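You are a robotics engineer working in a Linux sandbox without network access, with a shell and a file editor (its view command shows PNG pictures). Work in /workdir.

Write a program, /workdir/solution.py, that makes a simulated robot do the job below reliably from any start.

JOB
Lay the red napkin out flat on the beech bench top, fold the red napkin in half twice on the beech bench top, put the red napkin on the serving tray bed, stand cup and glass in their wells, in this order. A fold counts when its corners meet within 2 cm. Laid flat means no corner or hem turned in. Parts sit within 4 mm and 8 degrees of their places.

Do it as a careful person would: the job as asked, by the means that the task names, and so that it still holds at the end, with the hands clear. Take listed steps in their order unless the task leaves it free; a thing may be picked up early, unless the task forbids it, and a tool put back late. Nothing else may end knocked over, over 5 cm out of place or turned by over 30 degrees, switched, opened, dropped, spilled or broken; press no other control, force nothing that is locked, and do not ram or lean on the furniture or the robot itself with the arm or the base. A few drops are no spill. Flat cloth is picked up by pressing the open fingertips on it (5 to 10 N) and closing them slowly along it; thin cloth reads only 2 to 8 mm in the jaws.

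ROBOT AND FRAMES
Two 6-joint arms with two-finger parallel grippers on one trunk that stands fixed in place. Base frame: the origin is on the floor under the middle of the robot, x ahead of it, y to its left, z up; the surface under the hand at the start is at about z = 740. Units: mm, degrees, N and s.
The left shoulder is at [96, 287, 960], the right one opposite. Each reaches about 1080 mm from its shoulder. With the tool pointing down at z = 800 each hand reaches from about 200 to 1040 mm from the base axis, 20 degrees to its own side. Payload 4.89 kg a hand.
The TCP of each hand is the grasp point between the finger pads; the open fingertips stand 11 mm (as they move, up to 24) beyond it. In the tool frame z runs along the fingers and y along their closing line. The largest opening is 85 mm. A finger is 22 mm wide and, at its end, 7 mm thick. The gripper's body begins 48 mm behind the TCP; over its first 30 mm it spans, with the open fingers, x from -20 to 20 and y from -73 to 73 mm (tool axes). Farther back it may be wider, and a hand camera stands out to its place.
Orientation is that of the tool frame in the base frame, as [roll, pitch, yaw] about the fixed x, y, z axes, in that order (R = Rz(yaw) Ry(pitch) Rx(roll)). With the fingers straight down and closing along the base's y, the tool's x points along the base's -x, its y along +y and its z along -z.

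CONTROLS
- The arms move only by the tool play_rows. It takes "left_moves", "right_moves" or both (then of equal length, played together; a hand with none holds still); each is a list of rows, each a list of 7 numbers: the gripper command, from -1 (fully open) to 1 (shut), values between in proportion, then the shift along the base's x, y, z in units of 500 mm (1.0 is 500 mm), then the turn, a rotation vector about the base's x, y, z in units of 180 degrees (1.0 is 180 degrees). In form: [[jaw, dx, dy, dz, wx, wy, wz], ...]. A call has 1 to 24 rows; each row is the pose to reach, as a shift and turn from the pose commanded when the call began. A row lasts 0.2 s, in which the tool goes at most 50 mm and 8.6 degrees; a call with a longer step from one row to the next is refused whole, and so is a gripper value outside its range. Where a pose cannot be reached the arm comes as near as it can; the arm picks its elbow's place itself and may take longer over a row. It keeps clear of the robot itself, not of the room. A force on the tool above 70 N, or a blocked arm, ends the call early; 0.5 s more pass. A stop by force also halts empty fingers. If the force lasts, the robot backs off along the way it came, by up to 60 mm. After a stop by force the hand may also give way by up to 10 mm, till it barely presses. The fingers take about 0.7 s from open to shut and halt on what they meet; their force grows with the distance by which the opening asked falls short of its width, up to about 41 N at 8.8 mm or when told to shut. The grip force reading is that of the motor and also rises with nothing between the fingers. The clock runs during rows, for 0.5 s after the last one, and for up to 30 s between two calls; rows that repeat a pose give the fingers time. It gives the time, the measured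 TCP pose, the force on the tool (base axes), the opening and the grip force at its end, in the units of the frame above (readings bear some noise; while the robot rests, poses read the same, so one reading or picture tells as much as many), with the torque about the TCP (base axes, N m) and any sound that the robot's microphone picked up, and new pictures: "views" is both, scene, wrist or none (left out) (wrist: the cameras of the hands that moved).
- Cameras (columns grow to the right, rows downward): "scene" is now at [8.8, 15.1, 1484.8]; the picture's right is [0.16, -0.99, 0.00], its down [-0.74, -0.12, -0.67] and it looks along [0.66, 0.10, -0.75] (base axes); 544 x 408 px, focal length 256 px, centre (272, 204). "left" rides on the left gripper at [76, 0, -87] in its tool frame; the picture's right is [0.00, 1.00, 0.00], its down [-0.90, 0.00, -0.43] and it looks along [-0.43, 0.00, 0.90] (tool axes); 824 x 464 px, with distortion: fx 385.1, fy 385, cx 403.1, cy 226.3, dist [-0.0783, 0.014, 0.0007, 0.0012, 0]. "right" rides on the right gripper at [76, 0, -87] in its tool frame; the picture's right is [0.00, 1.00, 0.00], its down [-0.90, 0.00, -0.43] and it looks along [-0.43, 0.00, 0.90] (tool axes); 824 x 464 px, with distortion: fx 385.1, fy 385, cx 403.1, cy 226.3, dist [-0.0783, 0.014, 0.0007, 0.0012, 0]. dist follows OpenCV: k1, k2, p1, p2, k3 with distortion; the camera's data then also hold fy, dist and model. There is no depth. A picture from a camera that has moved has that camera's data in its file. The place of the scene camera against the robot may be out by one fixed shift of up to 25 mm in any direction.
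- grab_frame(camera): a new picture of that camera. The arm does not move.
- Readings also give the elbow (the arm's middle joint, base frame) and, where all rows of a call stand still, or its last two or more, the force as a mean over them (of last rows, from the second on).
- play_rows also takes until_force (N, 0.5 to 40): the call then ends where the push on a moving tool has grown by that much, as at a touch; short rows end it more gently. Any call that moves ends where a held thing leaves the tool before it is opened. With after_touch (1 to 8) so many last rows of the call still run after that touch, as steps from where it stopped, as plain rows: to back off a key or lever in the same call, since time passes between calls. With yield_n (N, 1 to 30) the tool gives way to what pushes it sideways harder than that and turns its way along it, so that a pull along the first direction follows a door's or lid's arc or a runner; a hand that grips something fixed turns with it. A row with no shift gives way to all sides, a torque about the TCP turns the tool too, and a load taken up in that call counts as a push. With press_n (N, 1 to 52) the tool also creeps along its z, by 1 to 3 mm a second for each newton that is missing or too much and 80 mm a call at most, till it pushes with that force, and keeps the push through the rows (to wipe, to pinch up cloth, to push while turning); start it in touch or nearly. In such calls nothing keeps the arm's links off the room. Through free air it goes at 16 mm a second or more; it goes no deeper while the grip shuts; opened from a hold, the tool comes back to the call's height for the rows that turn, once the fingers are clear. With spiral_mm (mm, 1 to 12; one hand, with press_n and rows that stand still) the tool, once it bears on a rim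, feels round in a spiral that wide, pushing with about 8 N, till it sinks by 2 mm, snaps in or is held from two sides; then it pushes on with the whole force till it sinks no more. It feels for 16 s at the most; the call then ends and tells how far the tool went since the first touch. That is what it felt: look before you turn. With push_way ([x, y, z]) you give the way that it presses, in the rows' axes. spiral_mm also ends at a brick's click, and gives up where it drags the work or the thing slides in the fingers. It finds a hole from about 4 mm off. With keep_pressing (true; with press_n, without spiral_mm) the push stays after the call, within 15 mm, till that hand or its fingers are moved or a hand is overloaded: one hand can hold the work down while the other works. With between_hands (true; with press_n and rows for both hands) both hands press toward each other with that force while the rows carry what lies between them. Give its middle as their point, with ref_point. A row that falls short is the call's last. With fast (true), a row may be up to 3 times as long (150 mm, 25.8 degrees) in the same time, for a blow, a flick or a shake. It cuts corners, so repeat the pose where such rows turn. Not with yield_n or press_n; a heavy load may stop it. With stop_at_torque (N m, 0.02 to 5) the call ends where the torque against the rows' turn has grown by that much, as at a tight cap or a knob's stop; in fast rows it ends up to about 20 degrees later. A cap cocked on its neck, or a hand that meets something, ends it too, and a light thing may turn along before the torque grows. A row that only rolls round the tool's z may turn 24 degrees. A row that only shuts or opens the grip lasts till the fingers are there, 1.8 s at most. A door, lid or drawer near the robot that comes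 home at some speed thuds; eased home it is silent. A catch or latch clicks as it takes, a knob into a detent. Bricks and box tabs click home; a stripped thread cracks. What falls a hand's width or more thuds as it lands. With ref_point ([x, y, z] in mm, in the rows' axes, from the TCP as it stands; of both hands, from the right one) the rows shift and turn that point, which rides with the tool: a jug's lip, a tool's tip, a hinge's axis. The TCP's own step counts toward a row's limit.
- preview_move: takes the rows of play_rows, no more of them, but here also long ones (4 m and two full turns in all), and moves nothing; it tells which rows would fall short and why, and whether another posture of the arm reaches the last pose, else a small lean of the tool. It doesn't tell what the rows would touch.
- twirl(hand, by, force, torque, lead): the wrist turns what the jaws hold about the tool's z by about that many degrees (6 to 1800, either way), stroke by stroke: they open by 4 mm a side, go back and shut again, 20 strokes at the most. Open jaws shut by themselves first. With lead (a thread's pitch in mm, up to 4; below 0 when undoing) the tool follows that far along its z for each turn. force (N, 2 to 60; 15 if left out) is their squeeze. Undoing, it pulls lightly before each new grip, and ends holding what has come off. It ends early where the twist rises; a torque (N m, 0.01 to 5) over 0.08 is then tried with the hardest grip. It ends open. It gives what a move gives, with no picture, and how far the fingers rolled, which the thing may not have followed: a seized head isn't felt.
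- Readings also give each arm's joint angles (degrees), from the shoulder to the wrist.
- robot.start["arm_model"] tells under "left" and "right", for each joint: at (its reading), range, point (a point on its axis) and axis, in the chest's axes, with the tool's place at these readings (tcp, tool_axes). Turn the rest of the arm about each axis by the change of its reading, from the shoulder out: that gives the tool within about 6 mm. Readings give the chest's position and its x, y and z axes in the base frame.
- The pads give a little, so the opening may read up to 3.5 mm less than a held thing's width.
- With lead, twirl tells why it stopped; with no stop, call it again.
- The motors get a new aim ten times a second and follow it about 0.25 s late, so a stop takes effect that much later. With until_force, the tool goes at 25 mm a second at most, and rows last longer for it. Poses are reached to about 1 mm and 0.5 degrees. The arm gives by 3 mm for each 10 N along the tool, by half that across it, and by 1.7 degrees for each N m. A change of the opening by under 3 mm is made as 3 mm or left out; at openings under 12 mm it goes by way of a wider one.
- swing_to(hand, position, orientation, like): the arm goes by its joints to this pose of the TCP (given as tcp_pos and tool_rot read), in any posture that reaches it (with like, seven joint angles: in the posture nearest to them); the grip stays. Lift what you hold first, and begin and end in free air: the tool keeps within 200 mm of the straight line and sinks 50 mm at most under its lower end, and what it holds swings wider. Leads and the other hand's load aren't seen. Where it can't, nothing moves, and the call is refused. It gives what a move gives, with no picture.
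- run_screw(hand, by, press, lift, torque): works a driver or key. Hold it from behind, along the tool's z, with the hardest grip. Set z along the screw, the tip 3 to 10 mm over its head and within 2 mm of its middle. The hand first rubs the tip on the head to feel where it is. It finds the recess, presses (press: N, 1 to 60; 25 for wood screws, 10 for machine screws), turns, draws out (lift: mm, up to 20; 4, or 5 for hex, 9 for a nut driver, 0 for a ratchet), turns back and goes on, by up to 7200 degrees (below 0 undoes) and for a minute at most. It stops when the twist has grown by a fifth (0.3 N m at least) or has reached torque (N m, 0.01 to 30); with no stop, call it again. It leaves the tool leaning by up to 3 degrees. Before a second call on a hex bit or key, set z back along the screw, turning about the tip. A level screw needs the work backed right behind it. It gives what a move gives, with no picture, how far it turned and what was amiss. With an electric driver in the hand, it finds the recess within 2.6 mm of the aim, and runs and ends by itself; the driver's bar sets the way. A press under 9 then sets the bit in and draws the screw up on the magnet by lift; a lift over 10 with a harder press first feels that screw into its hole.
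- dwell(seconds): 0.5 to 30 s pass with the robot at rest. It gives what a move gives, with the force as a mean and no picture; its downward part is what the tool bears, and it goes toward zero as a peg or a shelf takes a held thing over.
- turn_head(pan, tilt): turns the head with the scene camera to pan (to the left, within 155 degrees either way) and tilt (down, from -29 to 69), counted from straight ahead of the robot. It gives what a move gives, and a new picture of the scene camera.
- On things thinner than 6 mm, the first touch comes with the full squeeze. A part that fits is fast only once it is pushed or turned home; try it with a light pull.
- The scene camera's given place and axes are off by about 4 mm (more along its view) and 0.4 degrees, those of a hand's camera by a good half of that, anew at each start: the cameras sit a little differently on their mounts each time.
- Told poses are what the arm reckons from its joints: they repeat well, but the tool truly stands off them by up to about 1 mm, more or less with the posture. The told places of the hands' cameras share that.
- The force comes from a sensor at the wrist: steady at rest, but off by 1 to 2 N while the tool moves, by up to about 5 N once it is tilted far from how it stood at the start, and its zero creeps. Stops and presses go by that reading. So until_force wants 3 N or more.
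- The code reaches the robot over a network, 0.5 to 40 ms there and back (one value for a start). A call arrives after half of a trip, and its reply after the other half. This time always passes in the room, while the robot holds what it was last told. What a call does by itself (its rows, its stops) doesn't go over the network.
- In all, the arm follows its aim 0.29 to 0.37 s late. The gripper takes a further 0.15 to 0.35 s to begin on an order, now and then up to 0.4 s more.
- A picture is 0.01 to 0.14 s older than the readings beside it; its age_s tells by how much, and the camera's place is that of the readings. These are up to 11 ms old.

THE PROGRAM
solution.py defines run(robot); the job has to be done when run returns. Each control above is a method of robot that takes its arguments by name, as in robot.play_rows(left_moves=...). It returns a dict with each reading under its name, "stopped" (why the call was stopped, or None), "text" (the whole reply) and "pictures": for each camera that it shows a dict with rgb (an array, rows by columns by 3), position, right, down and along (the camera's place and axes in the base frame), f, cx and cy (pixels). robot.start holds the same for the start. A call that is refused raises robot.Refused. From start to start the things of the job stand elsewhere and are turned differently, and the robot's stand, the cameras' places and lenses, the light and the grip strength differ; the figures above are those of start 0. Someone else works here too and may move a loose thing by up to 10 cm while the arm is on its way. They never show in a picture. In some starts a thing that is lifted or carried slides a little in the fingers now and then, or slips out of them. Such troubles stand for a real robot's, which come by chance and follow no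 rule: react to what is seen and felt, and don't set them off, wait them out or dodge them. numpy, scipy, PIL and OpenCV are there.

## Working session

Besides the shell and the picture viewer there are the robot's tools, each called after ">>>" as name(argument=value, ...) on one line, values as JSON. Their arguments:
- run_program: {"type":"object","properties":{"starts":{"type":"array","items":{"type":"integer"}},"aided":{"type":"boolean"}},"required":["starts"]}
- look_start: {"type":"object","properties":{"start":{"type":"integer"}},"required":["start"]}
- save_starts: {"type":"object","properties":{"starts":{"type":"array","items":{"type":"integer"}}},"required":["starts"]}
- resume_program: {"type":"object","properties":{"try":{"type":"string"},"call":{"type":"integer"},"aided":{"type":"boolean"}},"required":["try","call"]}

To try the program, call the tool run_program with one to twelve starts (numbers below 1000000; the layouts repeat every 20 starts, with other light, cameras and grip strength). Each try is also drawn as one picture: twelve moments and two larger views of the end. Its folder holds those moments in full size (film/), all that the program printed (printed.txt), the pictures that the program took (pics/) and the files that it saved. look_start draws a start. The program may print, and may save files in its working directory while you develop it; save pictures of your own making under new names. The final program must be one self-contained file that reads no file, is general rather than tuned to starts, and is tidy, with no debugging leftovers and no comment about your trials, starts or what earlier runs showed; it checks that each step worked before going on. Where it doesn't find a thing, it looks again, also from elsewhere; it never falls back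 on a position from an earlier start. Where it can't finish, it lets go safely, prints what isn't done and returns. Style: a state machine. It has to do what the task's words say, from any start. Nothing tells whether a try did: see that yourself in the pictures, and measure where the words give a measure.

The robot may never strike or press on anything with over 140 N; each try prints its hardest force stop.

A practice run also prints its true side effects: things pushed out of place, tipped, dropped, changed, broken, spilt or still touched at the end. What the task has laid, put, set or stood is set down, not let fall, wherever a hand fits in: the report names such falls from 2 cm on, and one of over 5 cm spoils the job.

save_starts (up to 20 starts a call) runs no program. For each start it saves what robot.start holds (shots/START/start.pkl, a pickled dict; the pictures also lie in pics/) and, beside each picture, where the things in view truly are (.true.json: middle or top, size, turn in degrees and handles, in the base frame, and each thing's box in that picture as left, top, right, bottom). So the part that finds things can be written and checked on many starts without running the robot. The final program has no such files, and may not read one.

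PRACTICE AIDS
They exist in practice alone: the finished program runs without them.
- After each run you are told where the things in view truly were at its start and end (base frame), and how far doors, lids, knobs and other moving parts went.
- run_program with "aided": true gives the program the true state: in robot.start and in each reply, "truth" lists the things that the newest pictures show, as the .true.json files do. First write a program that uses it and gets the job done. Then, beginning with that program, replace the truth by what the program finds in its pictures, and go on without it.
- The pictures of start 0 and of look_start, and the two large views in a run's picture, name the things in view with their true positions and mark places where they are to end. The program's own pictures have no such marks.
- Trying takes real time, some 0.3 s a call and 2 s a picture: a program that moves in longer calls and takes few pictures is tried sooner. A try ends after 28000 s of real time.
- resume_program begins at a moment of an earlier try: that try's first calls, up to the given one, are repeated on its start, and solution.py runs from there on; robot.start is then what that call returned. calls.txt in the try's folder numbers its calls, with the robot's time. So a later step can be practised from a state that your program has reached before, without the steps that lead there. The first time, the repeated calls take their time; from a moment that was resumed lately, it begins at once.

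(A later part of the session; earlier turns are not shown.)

```bash
cd /workdir/src; sed -n 20,150p b_vision.py; cat c_plan.py
```

```text
    def xy(self, index):
        return self.low + np.asarray(index, float) * self.cell

    def points(self):
        return self.xy(np.moveaxis(np.indices(self.shape), 0, -1))

    def sample(self, image, xy, outside=0.0):
        index = np.moveaxis((np.asarray(xy) - self.low) / self.cell, -1, 0)
        return ndimage.map_coordinates(image, index.reshape(2, -1), np.float32, order=1,
                                       cval=outside).reshape(index.shape[1:])

    def blur(self, image, mm):
        return cv2.GaussianBlur(image.astype(np.float32), (0, 0), mm / self.cell)

    def spread(self, image, mask, mm):
        """The local mean of the image over the mask, carried on to where the mask is not."""
        shrink = max(1.0, mm / self.cell / 3)
        small = [cv2.resize(np.float32(part), None, fx=1 / shrink, fy=1 / shrink, interpolation=cv2.INTER_AREA)
                 for part in (image * mask, mask)]
        total, share = [ndimage.gaussian_filter(part, mm / self.cell / shrink) + 1e-3 * part.mean()
                        for part in small]
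        return cv2.resize(total / (share + 1e-12), self.shape[::-1])

    def peak(self, image):
        return self.xy(np.unravel_index(np.argmax(image), self.shape))

    def morph(self, mask, operation, mm):
        size = 2 * max(1, round(mm / self.cell)) + 1
        disc = cv2.getStructuringElement(cv2.MORPH_ELLIPSE, (size, size))
        return cv2.morphologyEx(mask.astype(np.uint8), operation, disc) > 0

    def depth(self, mask, border=True):
        """How far each cell of the mask lies from what is not in it."""
        padded = np.pad(mask, 1, constant_values=not border).astype(np.uint8)
        return cv2.distanceTransform(padded, cv2.DIST_L2, 5)[1:-1, 1:-1] * self.cell

    def outline(self, mask):
        contours = cv2.findContours(mask.astype(np.uint8), cv2.RETR_EXTERNAL, cv2.CHAIN_APPROX_NONE)[0]
        return self.xy(max(contours, key=cv2.contourArea)[:, 0, ::-1])

    def area(self, mask):
        return float(mask.sum() * self.cell ** 2)


class Picture:
    """A hand camera's picture, with the parts that show the robot itself marked as hidden."""

    def __init__(self, data, mounting=np.zeros(4)):
        self.rgb = np.asarray(data["rgb"], np.float32)
        self.axes = np.array([data["right"], data["down"], data["along"]], float)
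        self.origin = data["position"] + mounting[:2] @ self.axes[:2]
        self.axes = cv2.Rodrigues(np.array([mounting[3], -mounting[2], 0.0]))[0] @ self.axes
        self.focus = np.array([data["f"], data.get("fy", data["f"])])
        self.centre = np.array([data["cx"], data["cy"]], float)
        self.lens = data.get("dist", [0.0] * 5)
        self.clear = np.ones(self.rgb.shape[:2], np.uint8)

    def project(self, points):
        seen = (points - self.origin) @ self.axes.T
        x, y = np.moveaxis(np.clip(seen[..., :2] / np.maximum(seen[..., 2:], 1.0), -1.6, 1.6), -1, 0)
        k1, k2, p1, p2, k3 = self.lens
        r2 = x * x + y * y
        gain = 1 + r2 * (k1 + r2 * (k2 + r2 * k3))
        bent = np.stack([x * gain + 2 * p1 * x * y + p2 * (r2 + 2 * x * x),
                         y * gain + p1 * (r2 + 2 * y * y) + 2 * p2 * x * y], -1)
        return bent * self.focus + self.centre

    def hide_fingers(self, gap):
        height, width = self.clear.shape
        inner, top = 1.75 * gap - 14, 258 + 0.2 * gap
        for side in (-1, 1):
            shape = [(inner, top), (inner + 65, top), (inner + 140, top + 75), (inner + 340, height),
                     (inner, height)]
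            cv2.fillPoly(self.clear, [np.int32([(self.centre[0] + side * u, v) for u, v in shape])], 0)

    def hide_arm(self, arm):
        for centre, radius in zip(*arm.spheres()):
            distance = (centre - self.origin) @ self.axes[2]
            if distance > 0.6 * norm(centre - self.origin):
                size = self.focus[0] * (radius + 12) * norm(centre - self.origin) / distance ** 2
                cv2.circle(self.clear, tuple(self.project(centre).astype(int).tolist()), int(size), 0, -1)

    def on_plane(self, xy, height):
        """The colours at these points of a level plane, and a weight that is 0 where they are unseen."""
        points = np.dstack([xy, np.full(xy.shape[:2], BENCH_Z + height)])
        pixels = self.project(points).astype(np.float32)
        colours = cv2.remap(self.rgb, pixels, None, cv2.INTER_LINEAR, borderMode=cv2.BORDER_REPLICATE)
        room = cv2.distanceTransform(np.pad(self.clear, 1), cv2.DIST_L2, 3)[1:-1, 1:-1]
        room = np.clip(cv2.remap(room, pixels, None, cv2.INTER_LINEAR) - 2, 0, 30) / 30
        return colours, room * (300 / np.linalg.norm(points - self.origin, axis=-1)) ** 3


class Map:
    """Pictures laid onto one level plane, as logarithms of their colours."""

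    def __init__(self, pictures, grid, height):
        views = [picture.on_plane(grid.points(), height) for picture in pictures]
        self.views = [(np.log(colours + 6), weight ** 3) for colours, weight in views if weight.any()]
        self.total = sum((weight for _, weight in self.views), np.zeros(grid.shape))
        self.grid, self.seen = grid, self.total > 0

    def blend(self, feature):
        """A feature, worked out for each picture alone and averaged in favour of the nearest."""
        parts = (feature(logs, weight > 0) * weight for logs, weight in self.views)
        return sum(parts, np.zeros(self.grid.shape)) / np.where(self.seen, self.total, 1.0)

    def mix(self, amounts):
        return self.blend(lambda logs, seen: logs @ amounts)

    def contrast(self, mm):
        """Brightness against that of the surroundings."""
        return self.blend(lambda logs, seen: logs @ GREY - self.grid.spread(logs @ GREY, seen, mm))

    def dark_lines(self):
        size = 2 * round(4 / self.grid.cell) + 1
        return self.blend(lambda logs, seen: ndimage.black_tophat(logs @ GREY, size))


# ------------------------------------------------------------------ bench, tray, cup and glass

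class Bench:
    """The bench top: the rectangle ahead of the robot over which the tan colour lasts."""

    def __init__(self, pictures):
        grid = Grid((160, -760), (1320, 1100), 4.0)
        view = Map(pictures, grid, 0.0)
        xs, ys = grid.points()[:, 0, 0], grid.points()[0, :, 1]
        tan = view.mix(TAN) * (view.mix(RED) < 0.25)

        def ends(places, band, inside):
            middle = np.searchsorted(places, inside)


# ------------------------------------------------------------------ planning

class Layout:
    """What stands where on the bench."""

    def __init__(self, bench, tray, vessels):
        self.bench, self.tray, self.vessels = bench, tray, vessels

    def room(self, xy, bare=True):
        """How far the points keep from the bench's edges, the vessels and, if bare, the tray."""
        rooms = [self.bench.depth(xy)]
        rooms += [np.linalg.norm(xy - v.xy, axis=-1) - 110 for v in self.vessels]
        return np.min(rooms + [self.tray.distance(xy)] * bare, axis=0)

    def level(self, xy):
        return Tray.HEIGHT if self.tray.distance(np.asarray(xy[:2])) < 25 else 0.0

    def workplace(self):
        """The middle of the free square, big enough for the open napkin, that suits both hands best."""
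        centres = self.bench.grid(10.0).points()
        square = Grid.around((0, 0), 210, 35).points().reshape(-1, 2) + 17.5
        cover = centres[:, :, None] + square * (NAPKIN / 385)
        room = np.minimum(self.bench.depth(cover), self.tray.distance(cover) - 20).min(-1)
        cost = np.linalg.norm(centres - (600, 0), axis=-1) + 20 * np.maximum(25 - room, 0)
        return centres[np.unravel_index(np.argmin(cost), cost.shape)]


class Lay:
    """A way to lay hanging cloth down: the hands sink while they draw it forward.

    path holds (distance forward, height), from the hanging pose on;
    the trailing edge comes to lie at the distance tail. A neat lay needs bare bench throughout
    and keeps the grips as they are; a rough one needs it only under the trailing edge."""

    def __init__(self, path, tail, width, neat):
        self.path, self.tail, self.width, self.neat = path, tail, width, neat
        self.half = (path[-1][0] - tail) / 2

    def room(self, layout, centre, forward, span):
        lengthwise, crosswise = np.mgrid[-1:1:9j, -1:1:9j].reshape(2, -1, 1)
        half_width = np.where(lengthwise > 0.5, max(self.width, span), self.width) / 2
        points = centre + lengthwise * (self.half + 12) * forward + crosswise * half_width * left_of(forward)
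        bare = points if self.neat else points[lengthwise[:, 0] < -0.4]
        return min(layout.room(points, bare=False).min(), layout.room(bare).min())

    def laying(self, grips, centre, forward, turn):
        """For each hand the poses from the hanging one to the last."""
        ways = {}
        for h, p in grips.items():
            origin = centre - (self.half + self.tail) * forward + turned(p[:2] - middle_of(grips), turn)
            ways[h] = [within_reach(h, pose(origin + s * forward, z, p[3] + turn)) for s, z in self.path]
            if not self.neat:
                for q in ways[h]:
                    q[3] = np.clip(q[3], *Arm(h, q).azimuth + np.array([-150, 150]))
        return ways

    @staticmethod
    def lifting(grips, hanging, turn):
        """The poses that raise the cloth and carry it, with the hands' distance kept, to where it hangs."""
        count = 1 + int(abs(turn) / 15) * (len(grips) - 1)
        ways = {}
        for h, p in grips.items():
            ways[h] = [within_reach(h, at_height(p, 100))]
            first, last = ways[h][-1], hanging[h]
            arm_first, arm_last = p[:2] - middle_of(grips), last[:2] - middle_of(hanging)
            for t in np.arange(1, count + 1) / count:
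                bow = turned((1 - t) * arm_first + t * turned(arm_last, -turn), t * turn)
                bow -= (1 - t) * arm_first + t * arm_last
                ways[h].append(within_reach(h, shifted(first + t * (last - first), bow)))
        return ways

    def plan(self, layout, grips, start, forwards, preferred, check=None):
        """The best free place and direction, or None. forwards are the directions in which the cloth
        may be laid as it is held now, and preferred those that are liked for it in the end."""
        options, workplace = [], layout.workplace()
        span = np.ptp([p[:2] for p in grips.values()], axis=0)
        for angle in np.arange(-180, 180, 15.0):
            forward = heading(angle)
            turn = min((wrap(angle - now) for now in forwards), key=abs) if forwards else 0.0
            for offset in Grid.around((15, 15), 135, 30).points().reshape(-1, 2):
                room = self.room(layout, workplace + offset, forward, norm(span))
                if room > 5:
                    cost = (min(abs(wrap(angle - liked)) for liked in preferred) / 30 + norm(offset) / 100
                            + abs(turn) / 120 + max(25 - room, 0) / 25)
                    options.append([cost, workplace + offset, forward, turn])
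        options = sorted(options, key=lambda option: option[0])[:250]
        for option in options:
            option.append(self.laying(grips, *option[1:]))
            option[0] += max(norm(p[4:]) for way in option[4].values() for p in way) / (8 if self.neat else 20)
        for _, centre, forward, turn, laying in sorted(options, key=lambda option: option[0]):
            ends = {h: way[-1] for h, way in laying.items()}
            if not all(Arm(h, way[k]).is_possible() for h, way in laying.items() for k in (0, -1)):
                continue
            if check and not check(centre, forward, ends):
                continue
            lifting = self.lifting(grips, {h: way[0] for h, way in laying.items()}, turn)
            if Hands.is_free(start, {h: lifting[h] + laying[h] for h in grips}, step=70.0):
                return LayPlan(lifting, laying, centre, forward)
        return None


LayPlan = collections.namedtuple("LayPlan", "lifting laying centre forward")

FROM_A_HEAP = Lay(((0, 400), (30, 345), (350, 30), (400, 10)), tail=45, width=330, neat=False)
FROM_A_HEM = Lay(((0, 365), (25, 328), (333, 30), (368, 6)), tail=35, width=355, neat=True)


class EdgeLay:
    """A way to lay doubled cloth down without a landing, which would tuck its corners under:
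    it is let down before the bench's near edge and drawn over that."""
    LENGTH, TILT = NAPKIN / 2, 20.0

    def __init__(self, width):
        self.width = width

    @staticmethod
    def stance(grips, middle, height, turn, kept=0.0, tilt=0.0):
        """The grips, turned together and with this share of their lean kept, at another place."""
        return {h: within_reach(h, pose(middle + turned(p[:2] - middle_of(grips), turn), height, p[3] + turn,
                                        kept * turned(p[4:], turn) - (tilt, 0))) for h, p in grips.items()}

    def ways(self, grips, edge, centre):
        first, hang, top = middle_of(grips), np.array([edge - 25, centre[1]]), self.LENGTH + 35
        turn = wrap(90 - bearing(grips["left"][:2] - grips["right"][:2]))
        last = centre + (self.LENGTH / 2, 0)
        lifting = [self.stance(grips, first, z, 0, kept=1) for z in (100, top)]
        lifting += [self.stance(grips, first + t * (hang - first), top, t * turn, kept=min(1, 2 - 2 * t))
                    for t in np.linspace(0, 1, 3 + int(abs(turn) / 15))[1:]]
        laying = [lifting[-1]] + [self.stance(grips, xy, z, turn, tilt=tilt) for xy, z, tilt in (
            (hang, 55, 0), (hang + (85, 0), 40, self.TILT), (last - (25, 0), 25, self.TILT), (last, 8, self.TILT))]
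        return [{h: [stance[h] for stance in stances] for h in grips} for stances in (lifting, laying)]

    def plan(self, layout, grips, check):
        """The free place nearest to the edge and to the workplace that passes the check, or None."""
        edge, workplace, options = layout.bench.low[0], layout.workplace(), []
        for margin, aside in itertools.product((45, 90, 135, 180), np.arange(-150, 151, 25)):
            centre = np.array([edge + margin + self.LENGTH / 2, workplace[1] + aside])
            swept = Grid((edge + 30, centre[1] - self.width / 2),
                         centre + (self.LENGTH / 2 + 30, self.width / 2 + 20), 20).points()
            room = layout.room(swept).min()
            if room > 5:
                options.append((margin + abs(aside) + 4 * max(25 - room, 0), centre))
        for _, centre in sorted(options, key=lambda option: option[0]):
            if check(centre):
                lifting, laying = self.ways(grips, edge, centre)
                if Hands.is_free(grips, {h: lifting[h] + laying[h] for h in grips}, step=70.0):
                    return LayPlan(lifting, laying, centre, np.array([1.0, 0.0]))
        return None


FIRST_FOLD, SECOND_FOLD = EdgeLay(NAPKIN + 10), EdgeLay(NAPKIN / 2 + 20)


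def grip_at(hand, xy, yaw, lean=(0.0, 0.0)):
    """A pose with both fingertips on the bench, leaning along the jaws if the reach needs it; or None."""
    for swing in (0, 8, -8, 16, -16, 24, -24):
        p = nearest_yaw(hand, pose(xy, 0, yaw, lean + swing * heading(yaw)))
        if all(Arm(hand, at_height(p, z)).is_possible() for z in (0, HOVER)) and Arm(hand, p).spare_reach() > 5:
            return p
    return None


def pairs_of_grips(a, b):
    """The ways in which the hands can stand at these two points, their jaws closing across the line between;
    where they stand close, they lean apart."""
    options = []
    for (left, right), turns in itertools.product(((a, b), (b, a)), itertools.product((0, 180), repeat=2)):
        inward = unit(right - left)
        for lean in (0, 6, 11, 16):
            grips = {"left": grip_at("left", left, bearing(inward) + turns[0], lean * inward),
                     "right": grip_at("right", right, bearing(-inward) + turns[1], -lean * inward)}
            room = clearance(*grips.values()) if all(p is not None for p in grips.values()) else 0
            if room > Hands.ROOM + 5:
                cost = (sum(norm(p[4:]) for p in grips.values()) / 8 + sum(turns) / 400
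                        + (right[1] - left[1]) / 300 + max(60 - room, 0) / 60)
                options.append((cost, grips))
                break
    return [grips for _, grips in sorted(options, key=lambda option: option[0])]


def way_between(a, b, allowed):
    """The shortest way from a to b, straight or with one bend, all of whose points are allowed; or None."""
    bends = np.vstack([(a + b) / 2, Grid((280, -500), (1000, 900), 25).points().reshape(-1, 2)])
    shares = np.linspace(0, 1, 30)[:, None, None]
    legs = np.concatenate([a + shares * (bends - a), bends + shares * (b - bends)])
    lengths = np.linalg.norm(bends - a, axis=1) + np.linalg.norm(bends - b, axis=1)
    lengths[~allowed(legs).all(0)] = np.inf
    return legs[:, np.argmin(lengths)] if np.isfinite(lengths.min()) else None


def tow_ways(layout, grip, centre):
    """Ways for the fingers that draw the folded napkin by one corner onto the tray's bed, best first.
    The napkin follows like a trailer, so each is a curve that ends along one of the bed's diagonals."""
    reach, facing = norm(grip - centre), unit(grip - centre)
    t = np.linspace(0, 1, 40)[:, None]
    weights = np.hstack([(1 - t) ** 3, 3 * t * (1 - t) ** 2, 3 * t * t * (1 - t), t ** 3])
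    options = []
    for angle, first, last in itertools.product((45, 135, 225, 315), (80, 160, 300), (150, 250, 400, 550)):
        arriving, behind = heading(layout.tray.yaw + angle), 0.25 * reach
        a, b = centre - behind * facing, layout.tray.at(Tray.BED) - (behind + 40) * arriving
        track = np.vstack([weights @ [a, a + first * facing, b - last * arriving, b],
                           b + np.outer([20, 40], arriving)])
        steps = np.gradient(track, axis=0)
        lengths = np.linalg.norm(steps, axis=1)
        angles = np.unwrap(np.arctan2(steps[:, 1], steps[:, 0]))
        angles[0] += np.radians(wrap(bearing(facing) - np.degrees(angles[0])))
        ahead = np.c_[np.cos(angles), np.sin(angles)]
        fingers = track + (behind + reach) * ahead
        sharpest = np.max(np.abs(np.gradient(angles)) / lengths)
        room = min(layout.room(track + behind * ahead, bare=False).min() - 70,
                   layout.room(fingers, bare=False).min())
        if room > 0 and sharpest < 1 / 25:
            options.append((lengths.sum() + 30000 * sharpest, fingers, np.degrees(angles - angles[0])))
    return [option[1:] for option in sorted(options, key=lambda option: option[0])]
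```

```bash
cd /workdir/src; cat d_skills.py
```

```text
# ------------------------------------------------------------------ skills

class Worker:
    """What the robot can do with its eyes and hands; each skill checks its result or raises a Setback."""

    def __init__(self, robot):
        self.hands = Hands(robot)
        self.cup, self.glass = Cup(), Glass()
        self.layout = self.napkin_xy = None
        self.laid_toward, self.doubted, self.misses = np.zeros(2), False, 0

    # --- looking

    def view(self, xy, height, hands=HANDS[::-1]):
        """A picture of xy from this height, taken by the free hand that gets most easily straight over it."""
        poses, options = self.hands.poses(), []
        stances = [(0, 0, 12), (0, 0, 0), (0, 0, 24), (12, 0, 0), (24, 0, -12), (36, 0, -24),
                   (0, 20, 12), (0, -20, 12), (12, 30, 0), (12, -30, 0)]
        for h in (h for h in hands if not self.hands.holding[h]):
            for yaw, (ahead, aside, back) in itertools.product(np.arange(-180, 180, 30), stances):
                over = xy - height * turned(np.tan(np.radians([ahead, aside])), yaw)
                p = nearest_yaw(h, looking_down(over, height, yaw, back), prefer=poses[h][3])
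                if Arm(h, p).is_possible() and (not self.hands.holding[other(h)] or room_beside(h, p, poses) > 25):
                    cost = (norm(p[:3] - poses[h][:3]) + 5 * abs(p[3] - poses[h][3]) + 400 * hands.index(h)
                            + 20 * abs(back + ahead - 12) + 50 * np.hypot(ahead, aside))
                    options.append((cost, h, p))
        for _, h, p in sorted(options, key=lambda option: option[0])[:40]:
            if self.hands.route({h: p}) is not None:
                self.hands.travel({h: p})
                return self.hands.picture(h)
        raise Setback("no place to look from")

    def see_napkin(self, around=None, height=430.0, cell=1.5):
        """The napkin's whole outline, from as many pictures as that takes."""
        aim = centre = self.napkin_xy if around is None else around
        pictures = []
        for _ in range(4):
            pictures.append(self.view(aim, height))
            cloth = Cloth(pictures, self.layout.bench, Grid.around(centre, 380, 3.0))
            centre, unseen = cloth.centre, cloth.unseen_edge()
            if len(unseen) < 3:
                self.napkin_xy = centre
                low, high = cloth.outline.min(0) - 60, cloth.outline.max(0) + 60
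                return Cloth(pictures, self.layout.bench, Grid(low, high, cell))
            aim = unseen[np.argmin(cdist(unseen, unseen).sum(1))]
            aim = aim + 40 * unit(aim - centre)
        raise Setback("the napkin's outline was not seen all round")

    def locate(self, vessel, hands=HANDS[::-1]):
        xy = vessel.trace(self.view(vessel.xy, vessel.floor + vessel.height + 200, hands), vessel.xy)
        if xy is None:
            vessel.xy = None
            raise Setback(f"the {vessel.name} is not where it was")
        vessel.xy = xy

    def locate_tray(self):
        """Looks down into the empty wells and brings the tray's place up to date."""
        tray, vessels = self.layout.tray, [v for v in self.layout.vessels if v.floor == 0]
        local = np.array([v.well for v in vessels])
        picture = self.view(tray.at(local.mean(0)), 250.0, ["left"])
        found = [v.trace_well(picture, tray.at(v.well)) for v in vessels]
        if any(xy is None for xy in found) or abs(norm(found[0] - found[-1]) - norm(local[0] - local[-1])) > 4:
            raise Setback("the tray is not where it was")
        yaw = bearing(found[0] - found[1]) - bearing(local[0] - local[1]) if len(found) > 1 else tray.yaw
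        self.layout.tray = Tray(np.mean(found, axis=0) - turned(local.mean(0), yaw), yaw)
        log('tray', self.layout.tray.centre, round(yaw, 1), found)  #dev

    def calibrate(self, hand, xy, level, trace):
        """Finds how the camera sits on its mount, from a circle seen from opposite sides at two heights."""
        heights = (level + 190, level + 340)
        for yaw in Arm(hand, pose(xy, 0, 0)).azimuth + np.array([-90, -70, -110, -50, -130]):
            poses = [looking_down(xy, z, yaw + turn) for z, turn in zip(heights + heights[::-1], (0, 0, 180, 180))]
            if all(Arm(hand, p).is_possible() for p in poses):
                break
        terms, found = [], []
        for p in poses:
            self.hands.travel({hand: p})
            self.hands.call("dwell", seconds=0.5)
            picture = self.hands.picture(hand)
            centre = trace(picture, xy)
            if centre is None:
                raise Setback("a round mark was lost from view")
            across, distance = picture.axes[:2, :2].T, picture.origin[2] - BENCH_Z - level
            terms.append(np.c_[np.eye(2), -across, -across * distance])
            found.append(centre)
        solution, *_ = np.linalg.lstsq(np.vstack(terms), np.hstack(found), rcond=None)
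        misfit = np.abs(np.vstack(terms) @ solution - np.hstack(found)).max()
        log('calibrated', hand, solution[:4], solution[4:] * 57.3, 'misfit', round(misfit, 2))  #dev
        if misfit > 1.5:
            raise Setback("a round mark moved while it was measured")
        self.hands.mounting[hand] = self.hands.mounting[hand] + solution[2:]
        return solution[:2]

    # --- cup and glass

    def vessel_grips(self, hand, vessel):
        """Upright grips round the rim, clear of the handle and of the other vessel, best first."""
        neighbour = self.cup if vessel is self.glass else self.glass
        apart, options = neighbour.xy - vessel.xy, []
        for yaw in np.arange(-180, 180, 15.0):
            p = nearest_yaw(hand, pose(vessel.xy, vessel.floor + vessel.height - 28, yaw))
            off_handle = 0 if vessel.handle is None else abs(wrap(yaw - vessel.handle, 180))
            fingers = np.outer([-60, 60], heading(yaw + 90))
            room = np.linalg.norm(fingers - apart, axis=1).min()
            arms = [Arm(hand, at_height(p, z)) for z in (height_of(p), Hands.TRAVEL_HEIGHT)]
            if off_handle < 45 and room > 55 and arms[1].spare_reach() > 4 and all(a.is_possible() for a in arms):
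                cost = off_handle / 30 + max(110 - room, 0) / 20 + abs(p[3] - Arm(hand, p).azimuth) / 90
                options.append((cost, p))
        return [p for _, p in sorted(options, key=lambda option: option[0])]

    def carry_way(self, hand, vessel, goal, napkin):
        """Points from the vessel to the goal that keep on the bench, clear of the other vessel and,
        unless it lies on the tray and there is no way round, of the napkin."""
        neighbour = self.cup if vessel is self.glass else self.glass
        off_cloth = napkin.grid.depth(~napkin.mask, border=False)

        def rooms(xy):
            reach = np.linalg.norm(xy - Arm.base_of(hand)[:2], axis=-1)
            return np.array([np.minimum(self.layout.bench.depth(xy) - 45, Arm.walls[1] - 195 - xy[..., 1]),
                             reach - 300, 880 - reach,
                             np.linalg.norm(xy - neighbour.xy, axis=-1) - 115,
                             napkin.grid.sample(off_cloth, xy, outside=999) - 65])

        least = np.minimum(rooms(np.array([vessel.xy, goal])).min(1) - 3, 0)
        for count in (5, 4)[:1 + int(self.layout.tray.distance(napkin.centre) < 0)]:
            way = way_between(vessel.xy, goal, lambda xy: (rooms(xy) >= least[:, None, None])[:count].all(0))
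            if way is not None and np.linalg.norm(np.diff(way, axis=0), axis=1).sum() < norm(goal - vessel.xy) + 300:
                return way
        return None

    def parking_way(self, hand, vessel, napkin):
        """A way for the left hand to a free spot off the workplace, or for the right hand to hand it over."""
        layout, workplace = self.layout, self.layout.workplace()
        neighbour = self.cup if vessel is self.glass else self.glass
        spots = layout.bench.grid(30.0).points().reshape(-1, 2)
        free = ((layout.bench.depth(spots) > 50) & (spots[:, 1] < Arm.walls[1] - 195) & (layout.tray.distance(spots) > 70)
                & (np.linalg.norm(spots - neighbour.xy, axis=1) > 135) & (cdist(spots, napkin.outline).min(1) > 90))
        for h in {hand, "left"}:
            free &= np.abs(np.linalg.norm(spots - Arm.base_of(h)[:2], axis=1) - 575) < 225
        cost = np.linalg.norm(spots - vessel.xy, axis=1)
        if hand == "left":
            bed, well = layout.tray.at(Tray.BED), layout.tray.at(vessel.well)
            to_well = np.linspace(spots, well, 12)
            cost = (np.linalg.norm(spots - well, axis=1)
                    + 2 * np.maximum(190 - np.linalg.norm(to_well - bed, axis=-1), 0).max(0)
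                    + 3 * np.maximum(300 - cdist(spots, np.linspace(workplace, bed, 12)).min(1), 0)
                    + 4 * np.maximum(500 - np.linalg.norm(spots - workplace, axis=1), 0)
                    + 4 * np.maximum(workplace[1] + 380 - spots[:, 1], 0))
        if norm(vessel.xy - Arm.base_of(hand)[:2]) > 850 or not self.vessel_grips(hand, vessel):
            return None
        spots = (spot for spot in spots[free][np.argsort(cost[free])] if all(
            Arm(h, pose(spot + (0, 15), z, 0)).is_possible() for h in {hand, "left"} for z in (15, 70, 130)))
        ways = (self.carry_way(hand, vessel, spot, napkin) for spot in itertools.islice(spots, 12))
        return next((way for way in ways if way is not None), None)

    def move_vessel(self, hand, vessel, way, floor):
        """Carries the vessel, just clear of what is under it, and sets it down on the floor at the way's end."""
        hands, goal = self.hands, way[-1]
        grip = next((p for p in self.vessel_grips(hand, vessel)
                     if hands.route({hand: shifted(p, up=55)}) is not None), None)
        if grip is None:
            raise Setback(f"no grip on the {vessel.name}")
        hands.travel({hand: shifted(grip, up=55)})
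        seen = vessel.trace(hands.picture(hand), vessel.xy, strict=False)
        if seen is None or norm(seen - vessel.xy) > 8:
            raise Setback(f"the {vessel.name} has moved")
        if hands.move({hand: [grip]}, step=5.0, until_force=8):
            raise Setback(f"the fingers met the {vessel.name} too early")
        hands.grip([hand], [2 * vessel.radius + 10] * 2 + [2 * vessel.radius - 7] * 4)
        show(hands, 'gripped ' + vessel.name)  #dev
        if abs(hands.gap(hand) - 2 * vessel.radius) > 5.5:
            raise Setback(f"the {vessel.name} was not gripped")
        hands.holding[hand] = vessel
        standing = height_of(grip) - vessel.floor
        tray = self.layout.tray
        ground = (Tray.HEIGHT + 12) * (tray.distance(way) < 160)
        heights = standing + 10 + ndimage.maximum_filter1d(ground, 3)
        swing = Arm(hand, pose(goal, 0, 0)).azimuth - Arm(hand, grip).azimuth
        swing = np.clip(grip[3], *grip[3] + swing + np.array([-25, 25])) - grip[3]
        poses = [pose(xy, z, grip[3] + swing * t) for xy, z, t in zip(way, heights, np.linspace(0, 1, len(way)))]
        stride = max(1, int(24 / np.linalg.norm(np.diff(way, axis=0), axis=1).max()))
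        hands.move({hand: poses[:-1:stride] + poses[-1:]}, step=25.0)
        vessel.xy = goal
        self.set_down(hand, at_height(poses[-1], standing + floor), feel=floor > 0)
        vessel.floor = floor

    def set_down(self, hand, goal, feel=False):
        """Lowers a held vessel until it bears; if that is too early, it feels for the well."""
        hands, vessel = self.hands, self.hands.holding[hand]
        carrying = hands.force(hand)[2]
        for _ in range(4):
            touched = hands.move({hand: [shifted(goal, up=-4)]}, step=2.5, short=True, until_force=4)
            show(hands, f'touched {touched} {hands.pose(hand)[2] - goal[2]:.1f} carrying {carrying}')  #dev
            if not touched or hands.pose(hand)[2] < goal[2] + 1 or hands.force(hand)[2] > carrying + 2.5:
                break
        if feel and hands.pose(hand)[2] > goal[2] + 3:
            hands.grip([hand], [hands.jaw[hand]] * 3, press_n=6, spiral_mm=4)
            show(hands, f'spiralled {hands.pose(hand)[2] - goal[2]:.1f}')  #dev
        hands.holding[hand] = None
        hands.grip([hand], [2 * vessel.radius + 8] * 2 + [OPEN - 5] * 2)
        hands.move({hand: [shifted(hands.pose(hand), up=55)]}, step=20.0, short=True)

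    # --- cloth

    def pinch(self, grips, opening, force=7.0, expected=None):
        """Presses the open fingertips on the cloth and closes them slowly along it."""
        hands, names = self.hands, list(grips)
        hands.travel({h: at_height(p, HOVER) for h, p in grips.items()}, gap=opening)
        self.confirm(names[-1], expected)
        hands.move({h: [at_height(p, 5 + 0.15 * norm(p[4:]) + self.layout.level(p))] for h, p in grips.items()},
                   step=25.0)
        closing = [*np.arange(opening - 5, 44, -5), *np.arange(min(opening - 10, 42), 11, -10)]
        hands.grip(names, [opening] * 5 + closing + [0] * 6, press_n=force)
        show(hands, 'pinched')  #dev
        hands.holding.update({h: "napkin" for h in names})
        if min(map(hands.gap, names)) < 1.0:
            self.release(names, opening)
            self.misses += 1
            raise Missed("the fingers closed on nothing")
        self.misses = 0

    def confirm(self, hand, expected):
        """Makes sure, just before touching it, that the napkin still lies as it was seen."""
        self.doubted = expected is not None and not self.doubted and expected.has_moved_in(self.hands.picture(hand))
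        if self.doubted:
            raise Setback("the napkin has moved")

    def check_cloth_held(self):
        for h in HANDS:
            if self.hands.holding[h] == "napkin" and self.hands.gap(h) < 0.7:
                self.hands.holding[h] = None
                raise Setback(f"the {h} hand has no cloth")

    def edge_grips(self, hand, xy, closing, poses, room=Hands.ROOM):
        """The grips that close along this direction at xy and keep clear of a hand that holds the cloth."""
        grips = [grip_at(hand, xy, bearing(closing) + turn) for turn in (90, -90)]
        grips = [p for p in grips if p is not None and (other(hand) not in poses or all(
            room_beside(hand, at_height(p, z), poses) > room for z in (0, Hands.TRAVEL_HEIGHT)))]
        return sorted(grips, key=lambda p: abs(p[3] - Arm(hand, p).azimuth) + 5 * norm(p[4:]))

    def slide(self, spot, shift, turn, level=0.0, expected=None):
        """Presses the open fingertips lightly on the cloth at this spot, and shifts and turns it with them."""
        hands, options = self.hands, []
        for h, yaw in itertools.product(HANDS, np.arange(-180, 180, 15)):
            grip = grip_at(h, spot, yaw)
            if grip is not None:
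                way = [within_reach(h, pose(spot + share * shift, 0, grip[3] + part * turn))
                       for share, part in ((0.5, 0.0), (1.0, 1.0))]
                if all(Arm(h, p).is_possible() for p in way):
                    cost = 20 * sum(norm(p[4:]) for p in [grip] + way) + abs(grip[3] + turn / 2 - Arm(h, grip).azimuth)
                    options.append((cost + norm(spot - Arm.base_of(h)[:2]) / 5, h, grip, way))
        for _, h, grip, way in sorted(options, key=lambda option: option[0]):
            goals = {h: at_height(grip, HOVER), other(h): Hands.REST[other(h)]}
            if hands.route(goals) is not None and hands.is_free(goals, {h: [grip] + way}):
                break
        else:
            raise Setback("the napkin is out of reach")
        hands.travel(goals, gap=64.0)
        self.confirm(h, expected)
        hands.move({h: [at_height(grip, level + 4)]}, step=25.0)
        hands.grip([h], [64.0] * 5, press_n=4)
        pressed = height_of(hands.pose(h))
        hands.move({h: [at_height(p, pressed) for p in way]}, step=20.0, press_n=4)
        hands.move({h: [at_height(hands.pose(h), HOVER)]}, short=True)
        self.napkin_xy = spot + shift + turned(self.napkin_xy - spot, turn)

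    def sweep(self, corner, outward):
        """Brushes outward over a corner, just clear of flat cloth, so that what stands up is laid down."""
        for h in sorted(HANDS, key=lambda h: norm(corner - Arm.base_of(h)[:2])):
            for grip in self.edge_grips(h, corner + 12 * outward, outward, {}):
                last = at_height(grip, 4 + 0.2 * norm(grip[4:]))
                first = shifted(last, -62 * outward)
                if self.hands.route({h: at_height(first, HOVER)}) is not None:
                    self.hands.travel({h: at_height(first, HOVER)}, gap=0.0)
                    self.hands.move({h: [first]}, step=25.0)
                    self.hands.move({h: [last, at_height(last, 30)]}, step=10.0)
                    return

    def lay(self, plan, taut=None, shaken=False):
        """Lifts the held cloth till it hangs, draws it out to the width taut and lays it down."""
        hands, laying = self.hands, plan.laying
        hands.move(plan.lifting, step=35.0)
        hands.call("dwell", seconds=1.0)
        self.check_cloth_held()
        truth(hands, 'hang')  #dev
        if taut:
            before = hands.poses()
            apart = before["left"][:2] - before["right"][:2]
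            spread = unit(apart) * np.clip(taut - norm(apart), 0, 130) / 2
            if norm(spread) > 1:
                hands.move({h: [within_reach(h, shifted(before[h], SIDE[h] * spread))] for h in HANDS},
                           step=3.0, until_force=3.5)
                show(hands, f'stretched from {norm(apart):.0f} to {norm(hands.pose("left")[:2] - hands.pose("right")[:2]):.0f}')  #dev
                laying = {h: [within_reach(h, shifted(p, hands.pose(h)[:2] - before[h][:2])) for p in way]
                          for h, way in laying.items()}
        if shaken:
            self.shake()
            hands.call("dwell", seconds=1.0)
            truth(hands, 'shaken')  #dev
        hands.move({h: [at_height(p, height_of(p) + self.layout.level(p) * (height_of(p) < 20)) for p in way[1:]]
                    for h, way in laying.items()}, step=25.0)
        self.check_cloth_held()
        self.napkin_xy, self.laid_toward = plan.centre, plan.forward

    def release(self, names, opening=34.0):
        """Opens the fingers and draws them back along themselves."""
        hands = self.hands
        for h in names:
            hands.holding[h] = None
        poses = {h: hands.pose(h) for h in names}
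        hands.move({h: [shifted(p, up=6)] * 3 for h, p in poses.items()}, gap=opening, short=True)
        hands.move({h: [within_reach(h, p - np.r_[90 * tool_axes(p)[:, 2], 0, 0, 0])] for h, p in poses.items()},
                   short=True)

    def plan_pair(self, options, plan_lay):
        """The first of these pairs of grips that the hands get to and from which a lay can follow, with that lay."""
        for grips in options:
            if self.hands.route({h: at_height(p, HOVER) for h, p in grips.items()}) is not None:
                plan = plan_lay(grips)
                if plan:
                    return grips, plan
        return None, None

    def shake(self):
        """Shakes the hanging cloth, so that what is folded into it falls out."""
        poses = self.hands.poses()
        ahead = left_of(unit(poses["right"][:2] - poses["left"][:2]))
        beats = V.get('beats', [(0, 70), (0, -10), (0, 70), (0, -10), (0, 70), (0, 0), (0, 0)])
        self.hands.play({h: [shifted(p, s * ahead, z) for s, z in beats] for h, p in poses.items()},
                        {h: [0.0] * len(beats) for h in HANDS}, fast=True)

    def let_go(self):
        """Sets down whatever is held and lifts the open hands clear."""
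        hands = self.hands
        for step in [self.put_vessel_down, self.put_cloth_down] * 3:
            with contextlib.suppress(Setback):
                step()
        hands.holding = {h: None for h in HANDS}
        hands.grip(HANDS, [max(70.0, *hands.jaw.values())] * 3)
        low = {h: p for h, p in hands.poses().items() if height_of(p) < Hands.TRAVEL_HEIGHT - 10}
        if low:
            hands.move({h: [within_reach(h, at_height(p, Hands.TRAVEL_HEIGHT))] for h, p in low.items()},
                       step=30.0, short=True)

    def put_vessel_down(self):
        for h, held in self.hands.holding.items():
            if isinstance(held, Vessel):
                held.xy = None
                self.set_down(h, at_height(self.hands.pose(h), held.height - 28))

    def put_cloth_down(self):
        hands = self.hands
        poses = {h: p for h, p in hands.poses().items() if hands.holding[h] == "napkin" and height_of(p) > 45}
        for share in (1.0, 0.5, 0.0)[:3 * bool(poses)]:
            inward = share * (self.layout.workplace() - middle_of(poses))
            ways = {h: [within_reach(h, at_height(shifted(p, inward), 25))] for h, p in poses.items()}
            if hands.is_free(hands.poses(), ways):
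                return hands.move(ways, step=30.0)
```

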